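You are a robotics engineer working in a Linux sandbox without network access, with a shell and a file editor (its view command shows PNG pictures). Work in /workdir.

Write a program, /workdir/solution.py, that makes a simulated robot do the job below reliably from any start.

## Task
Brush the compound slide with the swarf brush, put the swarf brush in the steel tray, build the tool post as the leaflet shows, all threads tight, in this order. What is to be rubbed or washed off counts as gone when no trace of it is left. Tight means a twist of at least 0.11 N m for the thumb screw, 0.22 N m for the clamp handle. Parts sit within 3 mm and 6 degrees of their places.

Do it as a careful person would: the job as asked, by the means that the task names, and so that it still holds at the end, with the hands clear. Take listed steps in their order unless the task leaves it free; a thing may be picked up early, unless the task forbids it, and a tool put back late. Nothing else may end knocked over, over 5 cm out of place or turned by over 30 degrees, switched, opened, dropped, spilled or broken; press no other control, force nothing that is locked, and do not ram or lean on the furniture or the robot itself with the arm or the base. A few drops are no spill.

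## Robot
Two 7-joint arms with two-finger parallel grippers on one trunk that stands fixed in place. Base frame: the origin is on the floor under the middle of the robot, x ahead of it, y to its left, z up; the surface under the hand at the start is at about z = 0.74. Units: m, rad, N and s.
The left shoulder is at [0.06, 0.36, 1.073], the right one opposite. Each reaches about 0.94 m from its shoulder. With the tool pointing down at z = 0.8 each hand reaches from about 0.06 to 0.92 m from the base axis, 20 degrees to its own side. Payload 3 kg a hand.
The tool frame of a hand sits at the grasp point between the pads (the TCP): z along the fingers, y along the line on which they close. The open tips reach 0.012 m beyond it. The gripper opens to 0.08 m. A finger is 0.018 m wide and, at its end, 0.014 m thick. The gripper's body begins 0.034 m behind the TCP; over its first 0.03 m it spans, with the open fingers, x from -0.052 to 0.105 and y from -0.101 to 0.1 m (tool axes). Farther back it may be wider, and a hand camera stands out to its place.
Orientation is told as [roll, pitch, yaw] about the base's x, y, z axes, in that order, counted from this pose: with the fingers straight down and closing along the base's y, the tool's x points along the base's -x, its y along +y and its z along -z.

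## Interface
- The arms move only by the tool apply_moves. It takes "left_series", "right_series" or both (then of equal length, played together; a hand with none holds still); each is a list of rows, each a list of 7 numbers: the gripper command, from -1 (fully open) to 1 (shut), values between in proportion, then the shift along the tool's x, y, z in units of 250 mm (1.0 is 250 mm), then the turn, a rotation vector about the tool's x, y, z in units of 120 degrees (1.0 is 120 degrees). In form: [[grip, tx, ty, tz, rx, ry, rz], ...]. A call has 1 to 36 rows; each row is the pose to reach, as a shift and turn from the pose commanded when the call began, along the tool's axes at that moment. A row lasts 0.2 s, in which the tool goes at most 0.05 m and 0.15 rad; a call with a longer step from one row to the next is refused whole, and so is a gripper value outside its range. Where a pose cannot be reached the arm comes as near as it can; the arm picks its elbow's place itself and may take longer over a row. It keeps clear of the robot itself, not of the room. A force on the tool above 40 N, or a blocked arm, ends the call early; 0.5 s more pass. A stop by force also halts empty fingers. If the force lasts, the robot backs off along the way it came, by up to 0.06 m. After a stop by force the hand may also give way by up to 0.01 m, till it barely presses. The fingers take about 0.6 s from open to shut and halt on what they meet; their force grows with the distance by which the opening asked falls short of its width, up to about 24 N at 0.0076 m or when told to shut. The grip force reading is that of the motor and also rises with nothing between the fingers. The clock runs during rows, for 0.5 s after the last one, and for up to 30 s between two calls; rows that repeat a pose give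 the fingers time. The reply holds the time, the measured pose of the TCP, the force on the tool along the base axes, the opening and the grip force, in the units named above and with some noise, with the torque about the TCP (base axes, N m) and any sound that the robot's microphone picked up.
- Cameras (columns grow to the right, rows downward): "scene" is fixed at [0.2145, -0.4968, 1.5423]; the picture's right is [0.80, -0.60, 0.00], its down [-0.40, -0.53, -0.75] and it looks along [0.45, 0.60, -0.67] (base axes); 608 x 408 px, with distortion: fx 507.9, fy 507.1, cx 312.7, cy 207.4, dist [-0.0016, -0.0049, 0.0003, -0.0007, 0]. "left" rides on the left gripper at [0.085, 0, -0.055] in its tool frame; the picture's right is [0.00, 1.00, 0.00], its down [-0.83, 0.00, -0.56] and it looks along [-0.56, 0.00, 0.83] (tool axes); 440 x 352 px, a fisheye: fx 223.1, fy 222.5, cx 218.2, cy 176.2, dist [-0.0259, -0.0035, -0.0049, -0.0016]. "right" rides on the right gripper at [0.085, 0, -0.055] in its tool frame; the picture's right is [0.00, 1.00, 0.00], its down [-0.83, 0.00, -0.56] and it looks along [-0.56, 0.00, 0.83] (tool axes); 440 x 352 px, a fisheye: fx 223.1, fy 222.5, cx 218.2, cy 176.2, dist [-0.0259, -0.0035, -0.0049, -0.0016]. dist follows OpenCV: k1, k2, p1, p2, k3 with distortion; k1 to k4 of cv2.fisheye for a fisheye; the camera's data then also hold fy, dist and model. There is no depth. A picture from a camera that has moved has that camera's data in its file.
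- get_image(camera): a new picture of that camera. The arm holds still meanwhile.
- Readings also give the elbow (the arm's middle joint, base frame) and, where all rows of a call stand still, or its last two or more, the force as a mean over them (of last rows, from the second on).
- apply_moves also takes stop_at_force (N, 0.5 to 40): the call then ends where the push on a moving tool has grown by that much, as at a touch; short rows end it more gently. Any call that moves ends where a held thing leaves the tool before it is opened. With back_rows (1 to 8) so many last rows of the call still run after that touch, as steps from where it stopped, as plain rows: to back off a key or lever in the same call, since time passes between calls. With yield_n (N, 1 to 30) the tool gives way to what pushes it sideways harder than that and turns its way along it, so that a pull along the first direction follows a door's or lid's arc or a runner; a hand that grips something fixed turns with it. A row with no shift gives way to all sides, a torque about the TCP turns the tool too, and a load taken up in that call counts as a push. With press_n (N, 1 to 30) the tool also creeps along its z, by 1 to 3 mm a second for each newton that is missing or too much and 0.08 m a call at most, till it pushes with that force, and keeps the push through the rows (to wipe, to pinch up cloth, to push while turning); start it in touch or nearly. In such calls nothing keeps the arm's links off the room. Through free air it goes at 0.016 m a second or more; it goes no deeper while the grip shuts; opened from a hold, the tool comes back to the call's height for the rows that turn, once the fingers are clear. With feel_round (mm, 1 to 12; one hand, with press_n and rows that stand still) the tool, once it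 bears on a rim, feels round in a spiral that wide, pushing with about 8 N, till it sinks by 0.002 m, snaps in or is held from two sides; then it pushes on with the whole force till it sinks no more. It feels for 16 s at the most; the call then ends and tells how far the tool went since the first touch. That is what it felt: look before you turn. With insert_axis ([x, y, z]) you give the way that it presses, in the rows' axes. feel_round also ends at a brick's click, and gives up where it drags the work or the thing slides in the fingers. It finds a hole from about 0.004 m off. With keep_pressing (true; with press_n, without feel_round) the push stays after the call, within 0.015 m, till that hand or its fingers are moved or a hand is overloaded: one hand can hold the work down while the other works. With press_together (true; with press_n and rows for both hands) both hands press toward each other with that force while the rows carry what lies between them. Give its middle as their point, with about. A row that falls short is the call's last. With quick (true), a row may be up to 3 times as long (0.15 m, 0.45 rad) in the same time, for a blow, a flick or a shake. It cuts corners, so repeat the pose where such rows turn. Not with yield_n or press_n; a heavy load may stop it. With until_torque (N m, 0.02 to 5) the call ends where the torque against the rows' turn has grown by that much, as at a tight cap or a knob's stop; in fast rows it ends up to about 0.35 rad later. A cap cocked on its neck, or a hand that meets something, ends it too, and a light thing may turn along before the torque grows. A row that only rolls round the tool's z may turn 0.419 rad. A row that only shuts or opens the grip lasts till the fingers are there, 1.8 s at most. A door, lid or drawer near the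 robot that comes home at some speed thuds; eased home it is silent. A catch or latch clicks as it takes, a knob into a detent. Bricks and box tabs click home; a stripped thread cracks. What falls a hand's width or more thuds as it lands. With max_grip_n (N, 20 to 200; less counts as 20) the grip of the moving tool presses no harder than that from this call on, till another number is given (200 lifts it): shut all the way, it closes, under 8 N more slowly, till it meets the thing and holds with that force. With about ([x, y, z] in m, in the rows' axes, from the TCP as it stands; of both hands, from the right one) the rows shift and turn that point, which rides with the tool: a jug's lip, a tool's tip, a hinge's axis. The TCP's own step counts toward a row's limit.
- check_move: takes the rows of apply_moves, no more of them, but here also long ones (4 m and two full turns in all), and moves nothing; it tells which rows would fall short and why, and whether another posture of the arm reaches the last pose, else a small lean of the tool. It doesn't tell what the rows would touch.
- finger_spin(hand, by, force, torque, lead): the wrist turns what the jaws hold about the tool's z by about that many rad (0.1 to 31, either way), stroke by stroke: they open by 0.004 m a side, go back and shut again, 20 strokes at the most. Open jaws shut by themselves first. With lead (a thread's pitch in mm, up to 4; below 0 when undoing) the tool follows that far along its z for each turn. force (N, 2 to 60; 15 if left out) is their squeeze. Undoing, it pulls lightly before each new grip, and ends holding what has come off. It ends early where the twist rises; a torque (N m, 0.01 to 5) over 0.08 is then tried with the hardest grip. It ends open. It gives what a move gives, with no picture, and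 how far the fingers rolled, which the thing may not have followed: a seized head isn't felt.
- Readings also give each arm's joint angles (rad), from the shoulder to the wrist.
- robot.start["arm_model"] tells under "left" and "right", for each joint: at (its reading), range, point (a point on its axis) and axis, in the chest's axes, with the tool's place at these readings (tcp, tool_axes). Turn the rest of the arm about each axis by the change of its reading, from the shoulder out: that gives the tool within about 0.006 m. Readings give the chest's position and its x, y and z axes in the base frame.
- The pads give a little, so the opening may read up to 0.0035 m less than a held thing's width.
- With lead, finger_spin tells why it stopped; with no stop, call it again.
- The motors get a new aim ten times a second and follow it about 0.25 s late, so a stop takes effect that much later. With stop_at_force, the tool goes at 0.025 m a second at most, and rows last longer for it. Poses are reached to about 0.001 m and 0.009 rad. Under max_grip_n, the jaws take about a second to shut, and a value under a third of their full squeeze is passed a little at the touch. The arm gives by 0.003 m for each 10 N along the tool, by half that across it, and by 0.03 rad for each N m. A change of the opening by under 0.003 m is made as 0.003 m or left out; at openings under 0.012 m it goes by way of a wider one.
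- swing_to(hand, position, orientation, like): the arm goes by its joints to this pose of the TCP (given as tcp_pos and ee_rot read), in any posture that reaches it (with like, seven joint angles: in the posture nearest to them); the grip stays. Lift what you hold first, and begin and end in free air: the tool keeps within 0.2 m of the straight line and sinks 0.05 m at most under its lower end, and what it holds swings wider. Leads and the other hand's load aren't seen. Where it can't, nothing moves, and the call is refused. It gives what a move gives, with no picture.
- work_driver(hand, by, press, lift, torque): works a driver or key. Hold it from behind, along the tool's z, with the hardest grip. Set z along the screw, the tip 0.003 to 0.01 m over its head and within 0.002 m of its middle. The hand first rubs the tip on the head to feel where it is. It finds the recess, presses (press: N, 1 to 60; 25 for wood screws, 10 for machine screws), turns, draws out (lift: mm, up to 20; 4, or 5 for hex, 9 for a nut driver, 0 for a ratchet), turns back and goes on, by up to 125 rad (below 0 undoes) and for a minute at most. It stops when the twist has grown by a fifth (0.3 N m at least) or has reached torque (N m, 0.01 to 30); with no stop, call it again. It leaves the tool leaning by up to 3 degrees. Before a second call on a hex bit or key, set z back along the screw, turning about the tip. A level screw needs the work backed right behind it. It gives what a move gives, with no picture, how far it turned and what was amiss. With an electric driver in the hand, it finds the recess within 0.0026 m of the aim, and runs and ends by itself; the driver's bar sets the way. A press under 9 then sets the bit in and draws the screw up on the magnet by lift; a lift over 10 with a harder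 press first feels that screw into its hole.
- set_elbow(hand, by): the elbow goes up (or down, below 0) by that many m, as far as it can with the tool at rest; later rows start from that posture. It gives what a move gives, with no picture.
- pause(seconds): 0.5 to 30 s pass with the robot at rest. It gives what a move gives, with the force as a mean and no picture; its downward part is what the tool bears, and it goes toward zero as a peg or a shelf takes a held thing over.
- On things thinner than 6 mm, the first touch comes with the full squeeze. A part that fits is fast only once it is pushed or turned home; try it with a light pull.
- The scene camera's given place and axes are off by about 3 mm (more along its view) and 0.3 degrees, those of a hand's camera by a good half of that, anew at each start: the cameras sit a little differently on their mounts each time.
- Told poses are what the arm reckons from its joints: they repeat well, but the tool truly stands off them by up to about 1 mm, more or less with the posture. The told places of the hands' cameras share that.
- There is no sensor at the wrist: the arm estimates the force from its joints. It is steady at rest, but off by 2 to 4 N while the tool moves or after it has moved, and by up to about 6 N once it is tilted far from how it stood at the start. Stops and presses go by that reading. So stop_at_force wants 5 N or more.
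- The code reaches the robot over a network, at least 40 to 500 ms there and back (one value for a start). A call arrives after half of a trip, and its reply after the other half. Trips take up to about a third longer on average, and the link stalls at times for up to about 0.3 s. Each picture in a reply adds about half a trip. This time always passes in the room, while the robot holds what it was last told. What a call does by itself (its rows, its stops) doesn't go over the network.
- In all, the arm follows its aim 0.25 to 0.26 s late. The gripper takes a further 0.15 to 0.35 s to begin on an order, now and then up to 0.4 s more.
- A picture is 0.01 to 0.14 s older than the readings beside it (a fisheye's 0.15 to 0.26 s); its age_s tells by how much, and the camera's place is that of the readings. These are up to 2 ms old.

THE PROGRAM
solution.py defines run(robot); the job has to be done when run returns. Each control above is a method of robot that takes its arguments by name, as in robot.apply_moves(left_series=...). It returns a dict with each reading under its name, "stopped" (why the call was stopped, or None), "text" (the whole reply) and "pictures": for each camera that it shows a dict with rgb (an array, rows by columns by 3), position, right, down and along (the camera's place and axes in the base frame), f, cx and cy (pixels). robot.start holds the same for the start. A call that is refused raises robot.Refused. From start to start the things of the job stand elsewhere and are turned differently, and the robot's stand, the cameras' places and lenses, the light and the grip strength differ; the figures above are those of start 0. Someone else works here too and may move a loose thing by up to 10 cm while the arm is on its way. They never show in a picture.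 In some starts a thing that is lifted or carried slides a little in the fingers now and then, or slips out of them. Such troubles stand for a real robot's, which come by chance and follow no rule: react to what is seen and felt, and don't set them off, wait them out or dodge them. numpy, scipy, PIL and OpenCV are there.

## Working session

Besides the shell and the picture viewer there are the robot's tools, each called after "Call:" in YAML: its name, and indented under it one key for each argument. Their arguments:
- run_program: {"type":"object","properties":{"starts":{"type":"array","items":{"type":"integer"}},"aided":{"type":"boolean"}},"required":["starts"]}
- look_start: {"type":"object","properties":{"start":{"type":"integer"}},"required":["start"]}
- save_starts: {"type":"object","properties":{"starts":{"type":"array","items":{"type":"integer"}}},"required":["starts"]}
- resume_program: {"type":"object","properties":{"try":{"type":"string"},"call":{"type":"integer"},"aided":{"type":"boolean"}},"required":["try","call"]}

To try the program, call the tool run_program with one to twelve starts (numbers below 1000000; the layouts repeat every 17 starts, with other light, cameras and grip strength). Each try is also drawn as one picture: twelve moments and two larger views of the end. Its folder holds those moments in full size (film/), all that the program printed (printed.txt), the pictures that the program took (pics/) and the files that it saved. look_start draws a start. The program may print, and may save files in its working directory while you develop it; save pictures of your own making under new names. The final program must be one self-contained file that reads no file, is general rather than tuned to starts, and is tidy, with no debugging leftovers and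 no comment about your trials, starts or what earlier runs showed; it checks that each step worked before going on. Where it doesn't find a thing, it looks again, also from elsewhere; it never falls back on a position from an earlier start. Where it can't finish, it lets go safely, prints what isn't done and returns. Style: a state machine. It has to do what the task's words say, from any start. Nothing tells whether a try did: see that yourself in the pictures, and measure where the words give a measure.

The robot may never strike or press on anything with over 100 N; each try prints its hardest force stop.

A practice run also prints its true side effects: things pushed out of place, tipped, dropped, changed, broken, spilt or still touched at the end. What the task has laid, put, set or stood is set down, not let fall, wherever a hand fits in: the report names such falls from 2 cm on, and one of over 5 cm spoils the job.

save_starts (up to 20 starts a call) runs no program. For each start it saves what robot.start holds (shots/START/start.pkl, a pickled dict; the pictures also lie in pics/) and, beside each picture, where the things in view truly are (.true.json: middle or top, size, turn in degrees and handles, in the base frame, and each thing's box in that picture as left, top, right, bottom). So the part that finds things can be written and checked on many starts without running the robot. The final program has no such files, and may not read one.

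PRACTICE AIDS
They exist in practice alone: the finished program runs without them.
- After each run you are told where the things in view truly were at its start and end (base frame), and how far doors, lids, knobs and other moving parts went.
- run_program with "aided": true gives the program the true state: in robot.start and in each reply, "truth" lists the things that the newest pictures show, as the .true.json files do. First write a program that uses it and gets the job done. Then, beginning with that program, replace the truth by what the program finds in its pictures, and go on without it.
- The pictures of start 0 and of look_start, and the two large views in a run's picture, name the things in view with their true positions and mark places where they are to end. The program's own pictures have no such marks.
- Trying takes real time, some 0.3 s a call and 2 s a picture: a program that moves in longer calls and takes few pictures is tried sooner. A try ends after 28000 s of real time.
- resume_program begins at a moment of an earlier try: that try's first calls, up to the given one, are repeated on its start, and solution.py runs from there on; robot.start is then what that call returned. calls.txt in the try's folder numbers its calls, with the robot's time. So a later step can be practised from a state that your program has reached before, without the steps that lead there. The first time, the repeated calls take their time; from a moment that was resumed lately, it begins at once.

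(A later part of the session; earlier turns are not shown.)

```bash
cd /workdir; cat src/k*.py
```

```text
# ---------------------------------------------------------------- taking, placing and turning

DOWN = turn('y', 180)
SURVEY_LANES = {'left': (260, 130, 0), 'right': (-390, -260, -130)}
PITCH, MOST_TWIST = 1.5, 0.6
# Where else to try when a part lands on a rim: along the line of sight, which is less sure, and across it.
PECKS = np.array(sorted(((1.15 * (x + y % 2 / 2), y) for x in range(-6, 7) for y in range(-3, 4)),
                        key=lambda at: np.hypot(at[0], 1.4 * at[1]))[1:61])


def spiral(hand, middle, angle, pitch=0.0, pace=21):
    """Poses that turn the hand clockwise about the vertical through a point, sinking by the pitch for each turn."""
    angles = np.linspace(0, angle, int(abs(angle) // (pace if hand[2, 2] < -0.9999 else min(pace, 8))) + 2)[1:]
    return [shift(z=-pitch * part / 360) @ twirled(hand, middle, -part) for part in angles]


def clockwise(first, second):
    """The angle, from -90 on, by which the second direction lies clockwise of the first when seen from above."""
    return (np.degrees(np.arctan2(first[1], first[0]) - np.arctan2(second[1], second[0])) + 90) % 360 - 90


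class Worker:
    """Works on the bench with one arm at a time, while the other one waits aside."""

    def __init__(self, robot):
        self.arms = [Arm(robot, 'left'), Arm(robot, 'right')]
        self.out, self.bench = list(self.arms), None

    def park(self, arm):
        if arm in self.out:
            terrain = self.bench.terrain(arm.load) if self.bench else Terrain(arm.pose[:3, 3], [])
            arm.travel(shift(470, 500 if arm.side == 'left' else -500, 1060) @ DOWN, terrain, 60)
            self.out.remove(arm)

    def use(self, arm):
        for other in self.arms:
            if other is not arm:
                self.park(other)
        self.out = [arm]

    def look(self, arm):
        view = arm.view()
        view.expect(self.bench.scene())
        return view

    def look_from(self, arm, pose):
        """A view from this pose, or from one higher up and nearer the shoulder where that is needed."""
        inward, terrain = unit((arm.chain.points[0] - pose[:3, 3]) * (1, 1, 0)), self.bench.terrain()
        poses = np.array([arm.raised(shift(*inward * way) @ pose, terrain) for way in range(0, 200, 20)])
        arm.travel(poses[np.argmin(arm.chain.solve(poses)[1] + 0.25 * np.arange(len(poses)))], terrain, 60)
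        return self.look(arm)

    def look_around(self, aside):
        """Views of the whole bench from its near and from its far side, with their lanes shifted aside."""
        views = []
        for arm in sorted(self.arms, key=lambda arm: arm not in self.out):
            self.use(arm)
            arm.set_opening(WIDE_OPEN)
            lanes = SURVEY_LANES[arm.side]
            poses = [shift(-85, y + aside, 135) @ DOWN for y in lanes]
            poses += [shift(17, y + aside, 130) @ turn('y', -15) @ turn('z', 180) @ DOWN for y in lanes[::-1]]
            views += [self.look_from(arm, self.bench.board.pose @ pose) for pose in poses]
        return views

    def look_over(self, arm, hand):
        """Views of what is before the hand at this pose: from above on either side, and from close by."""
        side = np.sign(dot(hand[:3, 1], arm.pose[:3, 3] - hand[:3, 3]) + 1e-9)
        poses = [shift(z=80) @ hand @ shift(y=80 * way) for way in (side, -side)]
        return [self.look_from(arm, pose) for pose in poses + [shift(z=25) @ hand @ shift(z=-BACK_OFF)]]

    def locate(self, thing, views):
        if not confirm(self.bench, thing, views):
            raise Setback(f'the {thing.kind.name} is no longer where it was')

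    def take(self, thing, route):
        """Look at the thing closely, grip it and lift it clear; returns the arm that holds it."""
        pick = route.pick(thing)
        self.use(pick.arm)
        pick.arm.set_opening(max(pick.opening, 40))
        self.locate(thing, self.look_over(pick.arm, pick.hand))
        pick = route.pick(thing)
        arm = pick.arm
        self.reach(arm, pick.hand, pick.opening)
        arm.set_opening(0)
        trace('grip', thing.kind.name, arm.opening, 'for', pick.width, arm.force)
        missed = point_in(inv(arm.pose), pick.hand[:3, 3]) * (1, 0, 1)
        arm.square = arm.holds(pick.width)
        if not arm.square and (arm.opening < 3 or abs(arm.opening - pick.width) > 8 or not arm.feel(shift(z=6) @ arm.pose, 2, 16)):
            raise Setback(f'the {thing.kind.name} is not between the fingers as meant')
        arm.load, arm.width = thing, pick.width if arm.square else arm.opening + 1
        arm.hold = arm.grasped = shift(*missed) @ pick.hold
        arm.move(shift(z=12) @ arm.pose, arm.raised(arm.pose, route.terrain, 20), stride=12)
        self.feel_load(arm)
        return arm

    def reach(self, arm, hand, opening):
        """Bring the opened fingers in along their length."""
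        self.use(arm)
        before, terrain = hand @ shift(z=-BACK_OFF), self.bench.terrain()
        arm.set_opening(opening)
        arm.travel(arm.raised(before, terrain), terrain, 20)
        arm.move(before, stride=20)
        arm.feel(hand, 3, TOUCH + 2)
        trace('reached', arm.stopped or '', point_in(inv(arm.pose), hand[:3, 3]))
        if arm.short_of(hand) > 2.5:
            raise Setback('the fingers do not get round the thing')

    @staticmethod
    def feel_load(arm):
        if abs(arm.opening + 1 - arm.width) > 4:
            raise Setback(f'the {arm.load.kind.name} has slipped in the fingers')

    def check_load(self, arm):
        """Make sure that the load is still held, and see how; returns the view."""
        self.feel_load(arm)
        view = self.look(arm)
        check_hold(self.bench, arm, view)
        return view

    def carry(self, arm, route):
        """Bring the load over the place where it is best put, and make sure of both; returns the drop."""
        def hand():
            return shift(*drop.place.anchor.pose[:3, :3] @ drop.place.aside) @ drop.pose @ inv(arm.hold)

        drop = route.drop(arm)
        for _ in range(3):
            planned = hand()
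            arm.travel(arm.raised(planned, route.terrain), route.terrain, 20)
            view = self.check_load(arm)
            if drop.place.anchor is not self.bench.board:
                self.locate(drop.place.anchor, [view])
            change = step_between(planned, hand())
            if norm(change[:3]) < 3 and norm(change[3:]) < 0.08:
                break
            drop = route.drop(arm)
        return drop

    def bring(self, thing, goal, doubt):
        """Take a thing to its goal, by way of stops if need be; returns the arm, which still holds it, and the drop."""
        for _ in range(4):
            terrain = self.bench.terrain(thing)
            route = Route(thing.kind, goal, self.bench.stops(thing, terrain), terrain, self.arms, doubt)
            arm = next((arm for arm in self.arms if arm.load is thing), None) or self.take(thing, route)
            drop = self.deliver(arm, route)
            if drop.place is goal:
                return arm, drop
            self.leave(arm, drop)
        raise Setback(f'no hold is found to bring the {thing.kind.name} to its place')

    def deliver(self, arm, route):
        """Carry the load on and, unless it is to work there, let it down; if it misses at first, look once more."""
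        drop = self.carry(arm, route)
        if not drop.place.reaches and not self.lower(arm, drop, insist=False):
            drop = self.carry(arm, route)
            self.lower(arm, drop, insist=True)
        return drop

    def lower(self, arm, drop, insist):
        """Let the load down until it bears at its place, feeling for the way in where it catches above that.

        Unless told to insist, it gives up, and tells so, if the load lands on the first rim.
        """
        place, goal = drop.place, drop.pose @ inv(arm.hold)
        start, free = shift(*place.anchor.pose[:3, :3] @ place.aside) @ goal, max(place.catches, default=8) + 7
        arm.move(*(shift(z=height) @ start for height in (max(arm.pose[2, 3] - goal[2, 3], free), free + 12, free)))
        if any(place.aside):
            self.slide_in(arm, shift(z=2.5) @ start, shift(z=2.5) @ goal)
        across = unit(goal[:3, 1] * (1, 1, 0))
        shifts = iter([shift(*aside) for aside in PECKS @ [np.cross(across, UP), across]])
        twirls = iter([twirled(np.eye(4), drop.pose[:3, 3], way * angle) for angle in (2, 4, 6, 8) for way in (1, -1)])
        aim, jams, home = goal, 0, drop.lift + (3.5 if place.catches else 15)
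        while (height := self.sink(arm, aim, place.catches)) > home or drop.run and not self.thread_on(arm, drop.run):
            rims = [catch for catch in place.catches if -6 < height - catch < (np.inf if catch == place.catches[0] else 3)]
            if rims and rims[0] == place.catches[0] and not insist:
                return False
            if rims:
                changes = twirls if place.keyed and rims[0] == place.catches[-1] else shifts
                aim = self.peck(arm, (change @ goal for change in changes), height)
            elif place.catches and (jams := jams + 1) < 3:
                arm.feel(shift(z=max(height - 8, -2)) @ aim, 0.7, 2 * TOUCH)
                trace('pushed', (arm.pose - aim)[:3, 3], arm.force)
            else:
                raise Setback(f'the {arm.load.kind.name} does not go down to its place')
        if place.catches and not drop.run:
            self.check_load(arm)
            off, tilt = norm(arm.load.place - drop.pose[:3, 3]), angle_between(arm.load.pose[:3, 2], drop.pose[:3, 2])
            if off > drop.lift + 7 or tilt > 20:
                raise Setback(f'the {arm.load.kind.name} has given way in the fingers')
        return True

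    @staticmethod
    def slide_in(arm, start, end):
        arm.feel(start, 4)
        arm.feel(end, 1.5)
        trace('slid in', arm.stopped, (arm.pose - end)[:3, 3], arm.force)
        if arm.short_of(end) > 2.5:
            raise Setback(f'the {arm.load.kind.name} does not go into its slot')

    @staticmethod
    def sink(arm, aim, catches):
        """Go down, slowest past the catches, until the load bears or is past the aim; returns the height over that."""
        heights = [arm.pose[2, 3] - aim[2, 3]]
        while heights[-1] > -4:
            heights.append(heights[-1] - (0.7 if any(-3 < heights[-1] - catch < 5 for catch in (*catches, 0)) else 2.2))
        arm.play([shift(z=height) @ aim for height in heights + heights[-1:]], stop_at_force=TOUCH)
        trace('sank', (arm.stopped or 'free')[:18], (arm.pose - aim)[:3, 3], arm.force, arm.opening)
        return arm.pose[2, 3] - aim[2, 3]

    @staticmethod
    def peck(arm, aims, height):
        """Try the aims gently in turn, from a rim at this height; returns the first at which the load goes in."""
        for aim in aims:
            lifted = shift(z=aim[2, 3] + height + 2 - arm.pose[2, 3]) @ arm.pose
            poses = [lifted] * 2 + [shift(z=height + above) @ aim for above in (2, 2, 0.5, -1, -2.2, -2.2)]
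            arm.play(poses, stop_at_force=3 * TOUCH)
            trace('peck', (arm.pose - aim)[:3, 3] - height * UP, arm.force, arm.stopped)
            if arm.pose[2, 3] - aim[2, 3] < height - 1.6:
                return aim
        raise Setback(f'the {arm.load.kind.name} does not find its way in')

    def thread_on(self, arm, run):
        """Turn the load by the run, and tell whether it then withstands a light pull; if not, turn it back."""
        start, middle = arm.pose, arm.load.place
        self.stroke(arm, middle, run)
        lifted = shift(z=5) @ arm.pose
        caught = not arm.feel(lifted, 0.7) and arm.short_of(lifted) > 2.5
        trace('pulled', caught, arm.short_of(lifted), arm.force)
        if not caught:
            arm.move(lifted, shift(z=5) @ start)
        return caught

    @staticmethod
    def let_go(arm, opening):
        arm.set_opening(opening)
        arm.load = None
        arm.move(arm.pose @ shift(z=-BACK_OFF), stride=10, slack=10)

    def leave(self, arm, drop):
        thing = arm.load
        self.let_go(arm, drop.opening)
        thing.pose = drop.pose

    def put_away(self, arm, doubt):
        """Set the load down at a stop, or, if it is not held as it should be, by touch on a bare spot."""
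        thing, terrain = arm.load, self.bench.terrain(arm.load)
        arm.move(arm.raised(arm.pose, terrain, 10), stride=10, slack=30)
        stops = self.bench.stops(thing, terrain)
        try:
            self.feel_load(arm)
            self.leave(arm, self.deliver(arm, Route(thing.kind, stops[0], stops[1:], terrain, self.arms, doubt)))
        except Setback:
            spots = apply(self.bench.board.pose, self.bench.bare_spots(terrain))
            spot = min(spots, key=lambda spot: norm(spot - arm.chain.points[0]))
            hand = shift(*spot) @ turn('z', heading(arm.pose @ DOWN)) @ DOWN
            arm.travel(arm.raised(hand, terrain, 60), terrain, 20)
            arm.feel(hand, 2.5)
            self.let_go(arm, arm.opening + 12)

    def look_at_swarf(self, arm, vantage, terrain):
        slide = self.bench.the(SLIDE)
        arm.travel(arm.raised(slide.pose @ vantage, terrain), terrain, 60)
        view = self.check_load(arm)
        self.locate(slide, [view])
        view.expect(self.bench.scene())
        return swarf_grain(slide, view)

    @staticmethod
    def sweep(arm, drop, deeper):
        """One bout of strokes to and fro over the swarf."""
        slide, terrain = drop.place.anchor, drop.route.terrain
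        middle = shift(z=drop.lift - deeper) @ drop.local @ inv(arm.hold)
        arm.travel(arm.raised(slide.pose @ middle, terrain), terrain, 20)
        arm.move(slide.pose @ middle, stride=10, slack=10)
        arm.move(*[slide.pose @ shift(*corner) @ middle for corner in [*STROKES, (0, 0)]], stride=16, slack=10)
        arm.move(shift(z=40) @ arm.pose, stride=16, slack=20)

    def reach_fitted(self, part, doubt, threaded=False):
        """Bring the fingers round a part that is fitted; returns the pick, and how far the part can be turned then."""
        grasps = grasps_of(part.kind)
        upright = np.flatnonzero((grasps.poses[:, 2, 2] < -0.78) & (grasps.widths == grasps.widths[0]))
        firm = upright[np.argsort(grasps.costs[upright])[:700]]
        grasps = Grasps(grasps.poses[firm], grasps.widths[firm], grasps.costs[firm])
        place = Place(part, SPINS if threaded else symmetries(part.kind), threaded=threaded)
        table = Table(place, grasps, self.bench.terrain(part), self.arms)
        costs = table.costs[..., :len(symmetries(part.kind))] + (grasps.costs + doubt(*table.costs.shape[:2]))[..., None]
        costs += [[[2 * (arm not in self.out)]] for arm in self.arms]
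        cost, index = cheapest(costs)
        if np.isinf(cost):
            raise Setback(f'no way is found to grip the {part.kind.name}')
        opening = np.roll(table.openings[index[1]], -index[2])[:table.runs[index] + 1].min()
        trace('plan stroke', self.arms[index[0]].side, cost, 'tilt', angle_between(table.hands[index[1:]][:3, 2], -UP), 'run', 15 * table.runs[index], 'opening', opening, grasps.poses[index[1]][:3, 3], heading(grasps.poses[index[1]]))
        pick = Pick(self.arms[index[0]], table.hands[index[1:]], opening, inv(grasps.poses[index[1]]), grasps.widths[0])
        self.reach(pick.arm, pick.hand, pick.opening)
        return pick, 15 * table.runs[index]

    @staticmethod
    def grip_anew(pick, part, turned=0.0):
        """Shut the fingers at the pick, to which they go back, opened, if they have turned a round part from there."""
        arm = pick.arm
        back = [arm.aim @ arm.offset, *spiral(pick.hand, part.place, turned)[-2::-1]] if turned else []
        arm.follow([*back, pick.hand, pick.hand], 4, [pick.opening] * (len(back) + 1) + [0])
        trace('grip', part.kind.name, arm.opening, arm.force)
        if not arm.holds(pick.width):
            raise Setback(f'the {part.kind.name} is not between the fingers as meant')

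    @staticmethod
    def stroke(arm, middle, run, twist=MOST_TWIST, pace=21):
        """Turn the hand about a point by the run, or until it is resisted with the twist; returns the angle."""
        start = arm.pose
        arm.play(spiral(start, middle, run, PITCH, pace), until_torque=twist)
        trace('stroke', twist, run, clockwise(start[:3, 1], arm.pose[:3, 1]), 'torque', arm.torque, 'force', arm.force, 'STOP' if arm.stopped else '')
        return clockwise(start[:3, 1], arm.pose[:3, 1])

    def nudge(self, part, pose, doubt):
        """Grip a fitted part and slide it the little way to this pose."""
        pick, _ = self.reach_fitted(part, doubt)
        self.grip_anew(pick, part)
        pick.arm.feel(pose @ inv(part.pose) @ pick.hand, 1, 2 * TOUCH)
        self.bench.move(part, pose)
        self.let_go(pick.arm, pick.opening)

    def look_at_post(self):
        """Views of the tool post from the near side, by the arm that is at work."""
        arm, middle = self.out[0], self.bench.the(TURRET).place
        arm.set_opening(WIDE_OPEN)
        return [self.look_from(arm, shift(*middle + (-30, way, 110)) @ turn('z', -way / 2) @ DOWN) for way in (70, 0, -70)]
```

```bash
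cd /workdir; cat src/l*.py
```

```text
# ---------------------------------------------------------------- the job

class State(Enum):
    ORIENT = 'find the board'
    SURVEY = 'find the things'
    SECURE = 'stand the leaning screws in their rack'
    BRUSH = 'brush the compound slide'
    STOW = 'put the swarf brush in the tray'
    FIT = 'fit'
    ALIGN = 'align'
    SCREW_IN = 'screw in'
    TIGHTEN = 'tighten'
    CLAMP = 'screw down'
    INSPECT = 'inspect the tool post'
    RECOVER = 'empty the hands'
    FINISH = 'take the hands away'
    DONE = 'end'


@dataclass(eq=False)
class Step:
    state: State
    seat: Seat = None
    done: bool = False

    def __str__(self):
        return f'{self.state.value} the {self.seat.kind.name}' if self.seat else self.state.value


def all_steps():
    """The job in the leaflet's order. Screwing shakes what is loose, so each part is aligned just before it is clamped."""
    pin, sleeve, turret, red, blue, *screws, washer, collar, handle = SEATS
    steps = [Step(State.BRUSH), Step(State.STOW)] + [Step(State.FIT, seat) for seat in (pin, sleeve, turret, red, blue)]
    for states in ((State.FIT, State.SCREW_IN), (State.TIGHTEN,)):
        for screw, tool in itertools.zip_longest(screws, (blue, red)):
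            steps += [Step(State.ALIGN, tool)] if tool else []
            steps += [Step(state, screw) for state in states]
    steps += [Step(State.ALIGN, turret)] + [Step(State.FIT, seat) for seat in (washer, collar, handle)]
    return steps + [Step(State.CLAMP, handle), Step(State.INSPECT)]


class Job(Worker):
    """The state machine: each state's method does its step, checks it and names the next state."""
    TRIES = 6

    def __init__(self, robot):
        super().__init__(robot)
        self.robot = robot
        self.steps, self.secured, self.turned = all_steps(), set(), Counter()
        self.setbacks, self.chance = Counter(), np.random.default_rng(0)
        self.surveys = 0
        self.swarf = self.vantage = self.unproven = None
        self.faults = []

    def run(self):
        state = State.ORIENT
        while state is not State.DONE:
            try:
                enter(self, state)
                state = getattr(self, state.name.lower())()
            except Setback as setback:
                print(f'{state.name.lower()}: {setback}')
                trace('SETBACK', setback)
                self.setbacks[self.stage()] += 1
                state = State.RECOVER if self.tries() <= self.TRIES + 1 else State.DONE
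        undone = [str(step) for step in self.open_steps()] + self.faults
        print('Not done: ' + '; '.join(undone) if undone else 'The job is done.')

    def open_steps(self):
        fitted = self.bench.fitted if self.bench else {}
        return [step for step in self.steps if not (step.seat in fitted if step.state is State.FIT else step.done)]

    @property
    def step(self):
        return next(iter(self.open_steps()), None)

    def stage(self):
        return self.step, len(self.secured)

    def tries(self):
        return self.setbacks[self.stage()]

    def doubt(self, *shape):
        """Chance costs, so that what has failed is not tried in just the same way again."""
        return self.chance.uniform(0, min(self.tries(), 2), shape)

    def leaning(self):
        """The screws that lie against an edge, off which they may slip and roll away."""
        tilts = {screw: angle_between(screw.pose[:3, 2], UP) for screw in self.bench.spare(SCREW)}
        return [screw for screw, tilt in tilts.items()
                if screw not in self.secured and min(abs(tilt - rest) for rest in SCREW.rests) > 5]

    def due(self):
        if self.leaning():
            return State.SECURE
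        return self.step.state if self.step else State.FINISH

    def advance(self):
        self.step.done, self.unproven = True, None
        return self.due()

    def sits(self, views):
        """Whether the views show the unproven part in its seat, as far down as it has been screwed."""
        seat, part = self.unproven
        left = max(1 - self.turned[seat] / seat.turns, 0) if seat.twist else 0
        seated = shift(z=seat.short * left) @ self.bench.seat_pose(seat)
        poses = [seated]
        if part.kind is HANDLE:
            poses = [seated @ turn('z', heading(inv(seated) @ part.pose)), on_stand(HANDLE, seated, views)[0]]
        allowed = 2.5 if part.kind in TOOLS else 1.3 if part.kind is TURRET else 0.95
        return misfit(self.bench, part, poses, views) < allowed

    def prove(self, arm):
        """See that the unproven part sits, from where the hand is, and from either side of that if it must be."""
        seat, part = self.unproven
        above, views = arm.pose, [self.look_from(arm, arm.pose)]
        if seat in self.bench.fitted:
            self.locate(self.bench.the(seat.carrier), views)
        if not self.sits(views):
            arm.set_opening(WIDE_OPEN)
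            if not self.sits(views + [self.look_from(arm, shift(z=30) @ above @ shift(y=way)) for way in (60, -60)]):
                raise Setback(f'the {part.kind.name} does not sit in its place')

    def orient(self):
        if self.tries():
            for arm in self.arms:
                self.park(arm)
        self.bench = find_bench([arm.view(None if self.tries() else self.robot.start['pictures'][arm.side]) for arm in self.arms])
        return State.SURVEY

    def survey(self):
        views = self.look_around((0, 45, -45)[self.surveys % 3])
        if not self.surveys:
            calibrate(self.bench, views, self.arms)
        if self.unproven:
            seat, part = self.unproven
            for carrier in dict.fromkeys((SLIDE, seat.carrier)):
                track(self.bench, self.bench.the(carrier), views)
            if self.sits(nearest_views(views, self.bench.seat_pose(seat)[:3, 3], 4)):
                self.bench.fitted[seat] = part
            elif part.kind is not HANDLE:
                self.bench.fitted.pop(seat, None)
            self.unproven = None
        find_things(self.bench, views, self.arms)
        for arm in self.arms:
            arm.offset = shift(*arm.pads)
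        self.surveys += 1
        return self.due()

    def secure(self):
        screw = self.leaning()[0]
        holes = self.bench.stands(screw)
        if holes and self.tries() < 3:
            self.leave(*self.bring(screw, holes[0], self.doubt))
        self.secured.add(screw)
        return self.due()

    def brush(self):
        """Sweep ever deeper until two looks in a row find no swarf, or only the slide's own pattern stays."""
        brush, slide = self.bench.the(BRUSH), self.bench.the(SLIDE)
        arm, drop = self.bring(brush, self.bench.sweep(self.bench.terrain(brush)), self.doubt)
        terrain = drop.route.terrain
        if self.swarf is None:
            points = apply(slide.pose, SWARF + [(x, y, 0.5) for x in ticks(40, 12) for y in ticks(34, 12)])
            self.vantage = inv(slide.pose) @ arm.vantage(points, terrain)
            self.swarf = self.look_at_swarf(arm, self.vantage, terrain)
        left = [1.0]
        for deeper in DIPS:
            drop = drop.route.drop(arm)
            if drop.place is not drop.route.goal:
                raise Setback('the swarf brush has turned in the fingers')
            self.sweep(arm, drop, deeper)
            left.append(swarf_left(self.swarf, self.look_at_swarf(arm, self.vantage, terrain)))
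            if max(left[-2:]) < 0.3:
                break
        if left[-1] > 0.6 or left[-2] - left[-1] > 0.3:
            raise Setback('some swarf does not come off')
        return self.advance()

    def stow(self):
        brush = self.bench.the(BRUSH)
        arm, drop = self.bring(brush, self.bench.tray_place(), self.doubt)
        self.leave(arm, drop)
        self.locate(brush, [self.look_from(arm, shift(z=70) @ arm.pose)])
        if not self.bench.in_tray(brush):
            raise Setback('the swarf brush does not lie in the tray')
        return self.advance()

    def fit(self):
        seat = self.step.seat
        parts = self.bench.spare(seat.kind)
        if not parts:
            raise Setback(f'no {seat.kind.name} is found')
        for step in self.steps:
            step.done &= step.seat is not seat
        part = parts[self.tries() // 2 % len(parts)]
        arm, drop = self.bring(part, self.bench.goal(seat), self.doubt)
        self.unproven, self.turned[seat] = (seat, part), drop.run / 360
        self.let_go(arm, drop.opening)
        self.prove(arm)
        self.bench.fitted[seat], self.unproven = part, None
        return self.due()

    def align(self):
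        seat = self.step.seat
        part = self.bench.fitted[seat]
        for limit in (0.45, 0.55, 0.7):
            views = self.look_at_post()
            if seat.carrier is TURRET:
                self.locate(self.bench.the(TURRET), views)
            off = misfit(self.bench, part, [self.bench.seat_pose(seat)], views)
            if off < limit or off < 1 and self.tries():
                return self.advance()
            if np.isinf(off):
                self.unproven = (seat, part) if part.kind in TOOLS else None
                break
            self.nudge(part, self.bench.seat_pose(seat), self.doubt)
        raise Setback(f'the {part.kind.name} does not stay in its place')

    def screw_in(self):
        """Give a screw all its turns and a little more."""
        seat = self.step.seat
        screw = self.bench.fitted[seat]
        self.unproven, screw.pose = (seat, screw), shift(z=self.bench.seat_pose(seat)[2, 3] + 2 - screw.place[2]) @ screw.pose
        pick, run = self.reach_fitted(screw, self.doubt, threaded=True)
        angle = 0
        while (way := min(run, 360 * (seat.turns - self.turned[seat]) + 60)) > 10:
            self.grip_anew(pick, screw, angle)
            angle = self.stroke(pick.arm, screw.place, way)
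            self.turned[seat] += (way - 2) / 360
        self.let_go(pick.arm, pick.opening)
        self.prove(pick.arm)
        return self.advance()

    def tighten(self):
        """Go on until two strokes in a row are resisted at once with the twist, and then till the fingers slip."""
        seat = self.step.seat
        screw = self.bench.fitted[seat]
        pick, run = self.reach_fitted(screw, self.doubt, threaded=True)
        angles = [0]
        while len(angles) < 3 or max(angles[-2:]) > 26:
            if sum(angles) > 720:
                raise Setback('the thumb screw does not get tight')
            self.grip_anew(pick, screw, angles[-1])
            angles.append(self.stroke(pick.arm, screw.place, run, seat.twist))
        self.stroke(pick.arm, screw.place, run - angles[-1], pace=8)
        self.let_go(pick.arm, pick.opening)
        self.locate(self.bench.the(TURRET), [self.look_from(pick.arm, pick.arm.pose)])
        return self.advance()

    def clamp(self):
        """Turn the handle by its hub, in slow strokes, until one is resisted with the twist and the next one at once."""
        seat, stops = self.step.seat, []
        handle = self.bench.fitted[seat]
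        self.unproven = seat, handle
        while len(stops) < 2 or stops[-1] > 20:
            if self.turned[seat] > seat.turns + 1.5:
                self.turned[seat] = seat.turns
                raise Setback('the clamp handle does not get tight')
            pick, run = self.reach_fitted(handle, self.doubt, threaded=True)
            self.grip_anew(pick, handle)
            angle = self.stroke(pick.arm, handle.place, run, seat.twist, pace=5)
            self.turned[seat] += max(angle, 20) / 360
            stops = stops + [angle] if pick.arm.stopped and self.turned[seat] > seat.turns - 0.3 else []
            if stops:
                self.stroke(pick.arm, handle.place, 10, pace=5)
            handle.pose = handle.pose @ turn('z', -angle)
            self.let_go(pick.arm, pick.opening)
            self.prove(pick.arm)
        return self.advance()

    def inspect(self):
        """See that the later steps have left the earlier parts in their places."""
        views = self.look_at_post()
        self.locate(self.bench.the(SLIDE), views)
        for seat, part in self.bench.fitted.items():
            if TURRET in (seat.kind, seat.carrier) and misfit(self.bench, part, [self.bench.seat_pose(seat)], views) > 1:
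                self.faults.append(f'keep the {part.kind.name} in its place')
        return self.advance()

    def recover(self):
        """Empty the hands and take them off the work."""
        for arm in self.out:
            arm.rest()
            holding = arm.asked == 0 and arm.opening > 1
            if holding and arm.load and arm.load not in (self.unproven or ()):
                self.put_away(arm, self.doubt)
            elif holding:
                self.let_go(arm, arm.opening + 5)
            elif self.bench:
                arm.load = None
                arm.feel(arm.pose @ shift(z=-BACK_OFF), 5, 15)
        if self.tries() >= self.TRIES:
            return State.FINISH
        return State.SURVEY if self.bench else State.ORIENT

    def finish(self):
        for arm in self.arms:
            self.park(arm)
        return State.DONE


def run(robot):
    Job(robot).run()
```

```bash
cd /workdir; cat src/b*.py; cat src/e*.py; cat tools/hooks.py; cat /tmp/x_tight.py; ls /tmp/*.py
```

```text
# ---------------------------------------------------------------- the things of the job

@dataclass(eq=False)
class Kind:
    """The build of one sort of thing, in its own frame: z up when it stands as it is meant to.

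    It rests on a flat top at the tilts in rests, and may be met at those in leans; a tilt is about y, or a
    pair about y and x. It looks the same again after a turn of repeat about z, which is 0 for round things.
    """
    name: str
    shapes: list
    spacing: float = 3.0
    rests: tuple = (0,)
    leans: tuple = ()
    repeat: float = 360

    @cached_property
    def creases(self):
        """The sharp edges, without those where a shape runs flush into another of its look."""
        kept = []
        for shape in self.shapes:
            rows, alike = shape.creases(self.spacing), [other for other in self.shapes if other.look == shape.look]
            points, _, first, second = rows.transpose(1, 0, 2)
            ahead, left, right = (np.min([other.distance(points + 0.3 * way) for other in alike], 0) < 0
                                  for way in (first + second, first - second, second - first))
            kept.append(rows[ahead | ~(left | right) | (dot(first, second) > 0.5)])
        return np.concatenate(kept)

    @cached_property
    def skin(self):
        """Surface points, their normals and the look at each."""
        patches = [shape.skin(self.spacing) for shape in self.shapes]
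        looks = np.concatenate([shape.looks_at(rows[:, 0]) for shape, rows in zip(self.shapes, patches)])
        points, normals = np.concatenate(patches).transpose(1, 0, 2)
        bare = np.min([shape.distance(points + 0.3 * unit(normals)) for shape in self.shapes], 0) > 0
        return points[bare], normals[bare], looks[bare]

    @cached_property
    def radius(self):
        return max(norm(shape.corners()).max() for shape in self.shapes)


@dataclass(eq=False)
class Thing:
    kind: Kind
    pose: np.ndarray

    @property
    def place(self):
        return self.pose[:3, 3]

    def shapes(self):
        return [shape.moved(self.pose) for shape in self.kind.shapes]

    def outline(self, eye):
        """Rows of point, tangent and two normals along all lines that may show as edges."""
        eye = point_in(inv(self.pose), eye)
        rows = np.concatenate([self.kind.creases] + [s.limbs(eye, self.kind.spacing) for s in self.kind.shapes])
        rows = rows @ self.pose[:3, :3].T
        rows[:, 0] += self.place
        return rows


def board_shapes():
    shapes = [block((-140, 140), (-360, 360), (-15, 0), 'board'),
              block((-99, -71), (-125.6, 34.4), (0, 15.5), 'fixture', [(*at, 4.1) for at in RACK_HOLES]),
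              block((-99, -71), (-169.6, -141.6), (0, 7.5), 'fixture', [(*PIN_STAND, 4.2)]),
              post((0, 9), 5.7, 'fixture', at=HANDLE_PEG)]
    shapes += [post((0, 8), 5.1, 'fixture', at=at) for at in PEGS]
    for x, y in itertools.product((-1, 1), repeat=2):
        shapes += [block((25 + 14 * x, 25 + 44 * x), (-10.3 + 74 * y, -10.3 + 84 * y), (0, 5.5), 'fixture'),
                   block((25 + 34 * x, 25 + 44 * x), (-10.3 + 54 * y, -10.3 + 74 * y), (0, 5.5), 'fixture')]
    for (x, y), along in itertools.product(((35, 231.5), (40, -200.3)), (-25, 25)):
        shapes.append(block((x + along - 4, x + along + 4), (y - 13, y + 13), (0, 7), 'fixture'))
    return shapes + [block((-105.5, -64.5), (y - 4, y + 4), (0, 6), 'fixture') for y in (122, 227)]


def turning_tool(colour):
    return Kind(f'{colour} tool', [block((-52, 44), (-6, 6), (-6, 6), colour),
                                   block((44, 56), (-5, 6), (-6, 5), 'tip')], 4)


RACK_HOLES = [(-85, 20.4), (-85, -23.6), (-85, -67.6), (-85, -111.6)]
PIN_STAND = (-85, -155.6)
PEGS = [(-85, -205.6), (-85, -257.8), (-85, -312.6)]
HANDLE_PEG = (21.3, -275.2)
HANDLE_BALL = (70, 0, 26)
PIN_HOLE = (-19, -19)
SCREW_HOLES = [(22.5, 22.5), (-22.5, -22.5), (22.5, -22.5), (-22.5, 22.5)]
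TABLE_TOP = -15

TABLE = Kind('table', [block((-200, 400), (-800, 800), (-50, TABLE_TOP), 'table')], 50)
LEAFLET = Kind('leaflet', [block((-211, 211), (0, 302), (-2, 0), 'paper').moved(foot @ turn('x', 62))
                           for foot in (turn('z', -90), shift(284) @ turn('z', 90))], 12)
BOARD = Kind('board', board_shapes(), 7)
TRAY = Kind('tray', [block((-136, 136), (-37, 37), (0, 4), 'tray')]
            + [block((-130, 130), (34 * side, 37 * side), (4, 18), 'tray') for side in (-1, 1)]
            + [block((133 * side, 136 * side), (-31, 31), (4, 18), 'tray') for side in (-1, 1)], 8, repeat=180)
SLIDE = Kind('compound slide', [
    block((-105, 45), (-35, 35), (-13, 0), 'slide', [(*PIN_HOLE, 4.2)]),
    block((-101, 41), (-30.5, 30.5), (-26, -13), 'dark'),
    post((0, 70.5), 6, 'chrome'),
    rod((-105, 0, -12), (-121.5, 0, -12), 12, 'chrome'),
    block((-135, -129), (-29, 29), (-16.5, -7.5), 'chrome'),
    rod((-135, 22.3, -12), (-165, 22.3, -12), 4, 'chrome')], 5)
BRUSH = Kind('swarf brush', [
    block((-104, 6), (-4.6, 4.6), (-5, 5), 'green'),
    *flanks([(-104, 4.6), (-86, 9.7), (-41, 7), (-13, 8.2), (6, 17.6)], (-5, 5), 'green'),
    block((6, 19), (-17.6, 17.6), (-5, 5), 'green'),
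    block((19, 46), (-18.5, 18.5), (-7, 7), 'ferrule'),
    block((46, 98), (-18, 18), (-6, 6), 'bristle')], 4)
PIN = Kind('index pin', [post((-10.5, 10.5), 3.6, 'chrome')], 1.6, (0, 90), (45,), 0)
SLEEVE = Kind('centre sleeve', [post((-20.5, 20.5), 9.6, 'brass', 6.4)], 3, (0, 90), (25, 65), 0)
TURRET = Kind('tool turret', [
    block((-29, 29), (-29, 29), (7, 21), 'dark', [(0, 0, 10.1)] + [(*at, 4) for at in SCREW_HOLES]),
    block((-16, 16), (-16, 16), (-10, 7), 'dark'),
    block((-29, 29), (-29, 29), (-21, -10), 'dark', [(0, 0, 10.1)])],
    4, (0,), (15,), 90)
TOOLS = RED_TOOL, BLUE_TOOL = turning_tool('red'), turning_tool('blue')
SCREW = Kind('thumb screw', [post((-5.6, 5.4), 8.7, 'chrome'), post((-35.5, -5.6), 3.6, 'dark')],
             2.5, (0, 80.2, 180), (50, 65, 95, 110), 0)
WASHER = Kind('thrust washer', [post((-1.7, 1.7), 12.8, 'brass', 6.1)], 2.5, (0,), (25, 50), 0)
COLLAR = Kind('spacing collar', [post((-6.8, 6.8), 11.6, 'chrome', 6.3)], 2.5, (0, 90), (22, 45, 68), 0)
HANDLE = Kind('clamp handle', [
    post((-18, 0), 13.7, 'dark'),
    post((0, 18), 12.1, 'dark'),
    rod((12, 0, 10.9), (62, 0, 23.2), 3.4, 'chrome'),
    ball(HANDLE_BALL, 9.7, 'dark')], 3, (), (5, 40, (0, 90), (0, -90), (-9, 90), (-9, -90)))
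LYING = ((3, 90), (3, -90))
REVERSIBLE = (PIN, SLEEVE, WASHER, COLLAR)

# Where the board's holes and pegs hold parts upright.
STANDS = {SCREW: [shift(*at, 36) for at in RACK_HOLES], PIN: [shift(*PIN_STAND, 10.5)],
          SLEEVE: [shift(*PEGS[0], 20.5)], WASHER: [shift(*PEGS[1], 8.6)], COLLAR: [shift(*PEGS[2], 7)],
          HANDLE: [shift(*HANDLE_PEG, 19)]}


# ---------------------------------------------------------------- the gripper, in its tool frame

WIDE_OPEN = 80.0
BACK_OFF = 28
PAD_MIDDLE, PAD_HALF = np.array([0, 2.9]), np.array([8.5, 8.5])
PADS = Kind('pads', [block((-8.6, 8.6), (40.3 * side, 49.4 * side), (-6.2, 9.4), 'hand') for side in (-1, 1)], 2)
HOUSING = [block((-20.5, 20.5), (-101, 101), (-107, -34), 'hand'), block((-52, -20), (-15, 15), (-78, -45), 'hand')]
CAMERA = block((-13, 13), (-15, 15), (-28, 0), 'hand').moved(shift(85, 0, -55) @ turn('y', -34))
BODY = Kind('hand', HOUSING + [
    CAMERA, CAMERA.moved(shift(z=-BACK_OFF)), post((-125, -109), 90, 'hand'),
    block((-30, 30), (-12, 12), (-10, 0), 'hand').moved(shift(52, 0, -77) @ turn('y', -19))], 11)
BODY_POINTS = np.vstack([BODY.skin[0][BODY.skin[1][:, 2] > -1], BODY.creases[BODY.creases[:, 2:, 2].max(1) > 0.5, 0]])


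def hand_kind(opening):
    """What a hand's own camera sees of it."""
    shapes, inner = list(HOUSING), opening / 2
    for side in (-1, 1):
        slant = block((-9, 9), (-6, 6), (-15, 15), 'hand').moved(shift(0, side * (inner + 14), -14) @ turn('x', 35 * side))
        shapes += [block((-9, 9), (side * inner, side * (inner + 14)), (-9, 12.2), 'hand'), slant,
                   block((-10, 10), (side * (inner + 10), side * (inner + 27)), (-34, -24), 'hand')]
    return Kind('hand', shapes)


def finger_points(shut, opened):
    """Points round the room that the fingers need to come in along z and to go between two openings."""
    inner, outer = shut / 2 + 1, opened / 2 + 14
    profile = [(y, 12.2) for y in np.linspace(inner, outer, 5)] + [(inner, z) for z in (4, -4, -12, -23)]
    profile += [(outer + wider, z) for wider, z in ((0, 6), (0, -1), (4, -8), (9, -15), (13, -23), (13, -30))]
    points = [(x, y, z) for x in (-9, -3, 3, 9) for y, z in profile]
    points += itertools.product((-9, 9), (inner + 5, inner + 10), (6, 0, -6, -13, -21))
    return np.vstack([points, np.multiply(points, (1, -1, 1))])


# ================= development hooks (not part of the final program)
import pickle, time, os, sys, traceback
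np.set_printoptions(precision=2, suppress=True, linewidth=200)
_log = open('log.txt', 'w'); _D = dict(n=0, t=0.0, truth=[], seen=0, t0=time.time())
def trace(*a):
    print(f"[{_D['n']} {_D['t']:.0f}s]", *[np.round(x, 2) if isinstance(x, (np.ndarray, float)) else x for x in a], file=_log, flush=True)
def offered(*a): pass
_SW = []
def swarfed(light, band):
    _SW.append(np.vstack([np.exp(light) * 1.5, 128 + band * 900]).clip(0, 255).astype(np.uint8)); cv2.imwrite('sw.png', np.hstack(_SW))
def notes(text): return ' | '.join(l for l in text.split('\n') if not l.startswith(('left_', 'right_', 'chest', 'time')) and 'joints allow' not in l)[:300]
_NAMES = {'steel tray': 'tray', 'blue turning tool': 'blue tool', 'red turning tool': 'red tool'}
_MID = {'thumb screw': (0, 0, -15), 'compound slide': (-60, 0, 22.3), 'tray': (0, 0, 9), 'swarf brush': (-30, 0, 0), 'blue tool': (3, 0, 0), 'red tool': (3, 0, 0), 'clamp handle': (33, 0, 9)}
def _true(t):
    c = point_in(t.pose, _MID.get(t.kind.name, (0, 0, 0))); best = None
    for x in _D['truth']:
        if _NAMES.get(x['name'], x['name']) == t.kind.name and 'centre' in x:
            e = c - np.array(x['centre']) * 1000
            if best is None or norm(e) < norm(best[0]): best = (e, x)
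    return '' if best is None else f"err {best[0].round(1)} tilt {angle_between(t.pose[:3, 2], UP):.0f}/{best[1].get('tilt')} yaw {heading(t.pose):.0f}/{best[1].get('yaw')} z {best[1]['centre'][2]} {best[1].get('now', '')}"
def truth_of(arm, t): return ''
def seen(tag, views, things, scene):
    ims = []
    for v in views[:4]:
        c = v.project(things[0].place); half = int(np.clip(things[0].kind.radius * 1.3 * 223 / norm(v.eye - things[0].place), 40, 130)); s = 160 / half
        M = np.array([[s, 0, -(c[0] - half) * s], [0, s, -(c[1] - half) * s]])
        im = cv2.warpAffine(v.rgb.astype(np.uint8), M, (320, 320), flags=cv2.INTER_CUBIC)
        for t in things:
            for u in v.project(find_edges(v, t, scene + things, 2).points) @ M[:, :2].T + M[:, 2]: cv2.circle(im, (int(u[0] * 8), int(u[1] * 8)), 6, (0, 255, 255), -1, cv2.LINE_AA, 3)
        ims.append(im)
    cv2.imwrite(f"v{_D['n']:04d}_{tag}_{things[0].kind.name.split()[-1]}_{_D['seen']}.png", np.hstack(ims)[:, :, ::-1]); _D['seen'] += 1
    if _D['truth']: trace('     truth', things[0].kind.name, _true(things[0]))
_view = Arm.view; _meta = open('views.pkl', 'wb')
def _logged_view(arm, picture=None):
    v = _view(arm, picture)
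    pickle.dump(dict(n=_D['n'], side=arm.side, told=v.told, rgb=cv2.imencode('.png', v.rgb.round().astype(np.uint8))[1], hand=arm.pose, opening=arm.opening, hold=arm.hold, load=arm.load and arm.load.kind.name, lens=arm.lens.pose, truth=_D['truth']), _meta); _meta.flush()
    return v
Arm.view = _logged_view
class _Spy:
    def __init__(s, robot): s.robot, s.start, s.Refused = robot, robot.start, robot.Refused
    def __getattr__(s, name):
        def call(**k):
            r = getattr(s.robot, name)(**k); _D['n'] += 1; _D['t'] = r.get('time', _D['t']) or _D['t']
            if name == 'get_image' and r.get('truth'): _D['truth'] = r['truth']['things'] if isinstance(r['truth'], dict) else r['truth']
            if name != 'get_image' and (any(w in r['text'] for w in ('out of reach', 'other arm', 'sound', 'heard', 'microphone')) or r['stopped'] and 'stop_at_force' not in k and 'feel_round' not in k): trace('   !!', r['stopped'], notes(r['text']))
            return r
        return call
_SHARED = {f'k{k.name}': k for k in globals().copy().values() if isinstance(k, Kind)} | {f's{i}': s for i, s in enumerate(SEATS)}
class _P(pickle.Pickler):
    def persistent_id(s, o):
        if isinstance(o, _Spy): return 'robot'
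        return next((n for n, x in _SHARED.items() if x is o), None) if isinstance(o, (Kind, Seat)) else None
    def reducer_override(s, o):
        if isinstance(o, type) and o.__name__ in globals() and globals()[o.__name__] is o and o.__module__ == __name__: return eval, (f'__import__("builtins")._G["{o.__name__}"]',)
        return NotImplemented
import builtins; builtins._G = globals()
def enter(job, state):
    trace('====', state.name, (job.step.seat.kind.name if job.step and job.step.seat else ''), f"real {time.time() - _D['t0']:.0f}s")
    with open(f"state{_D['n']:04d}.pkl", 'wb') as f: _P(f).dump((job.__dict__, state.name))
def run(robot):
    spy = _Spy(robot)
    try:
        if RESUME:
            u = pickle.Unpickler(open(RESUME, 'rb')); u.persistent_load = lambda n: spy if n == 'robot' else _SHARED[n]
            job = Job.__new__(Job); d, name = u.load(); job.__dict__.update(d); _D['n'] = int(RESUME[-8:-4])
            Job.orient = lambda self: State[name]; globals().get('experiment', Job.run)(job)
        else: Job(spy).run()
    except Exception:
        trace(traceback.format_exc()); raise
    trace('END', f"real {time.time() - _D['t0']:.0f}s")
def _ty(t):
    import re
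    m = re.search(r'yaw \S+/(\S+)', _true(t)); return float(m[1]) if m and m[1] != 'None' else np.nan
def _wrap(name):
    old = getattr(Job, name)
    def new(self):
        seat = self.step.seat; nxt = old(self)
        if seat.kind is SCREW:
            s, t = self.bench.fitted[seat], self.bench.the(TURRET); i = SEATS.index(seat) - 5
            trace('REL', i, name, (_ty(s) - _ty(t)) % 360, 'turret', _ty(t))
            if name == 'tighten' and i in (1, 3):
                pick, run = self.reach_fitted(s, self.doubt, threaded=True)
                self.grip_anew(pick, s); self.stroke(pick.arm, s.place, run); self.let_go(pick.arm, pick.opening); self.look_from(pick.arm, pick.arm.pose)
                trace('REL', i, 'check', (_ty(s) - _ty(t)) % 360, 'turret', _ty(t))
        return nxt
    setattr(Job, name, new)
for _n in ('fit', 'screw_in', 'tighten'): _wrap(_n)
/tmp/a1.py
/tmp/a2.py
/tmp/e1.py
/tmp/e2.py
/tmp/e3.py
/tmp/e4.py
/tmp/e5.py
/tmp/h11.py
/tmp/h2.py
/tmp/h3.py
/tmp/hub.py
/tmp/q.py
/tmp/s1.py
/tmp/s2.py
/tmp/sk.py
/tmp/t1.py
/tmp/t10.py
/tmp/t11.py
/tmp/t12.py
/tmp/t13.py
/tmp/t14.py
/tmp/t15.py
/tmp/t16.py
/tmp/t2.py
/tmp/t3.py
/tmp/t4.py
/tmp/t5.py
/tmp/t6.py
/tmp/t6p.py
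/tmp/t7.py
/tmp/t8.py
/tmp/t9.py
/tmp/v1.py
/tmp/v2.py
/tmp/v3.py
/tmp/v4.py
/tmp/v5.py
/tmp/v6.py
/tmp/w44.py
/tmp/x1.py
/tmp/x2.py
/tmp/x3.py
/tmp/x4.py
/tmp/x5.py
/tmp/x_tight.py
```

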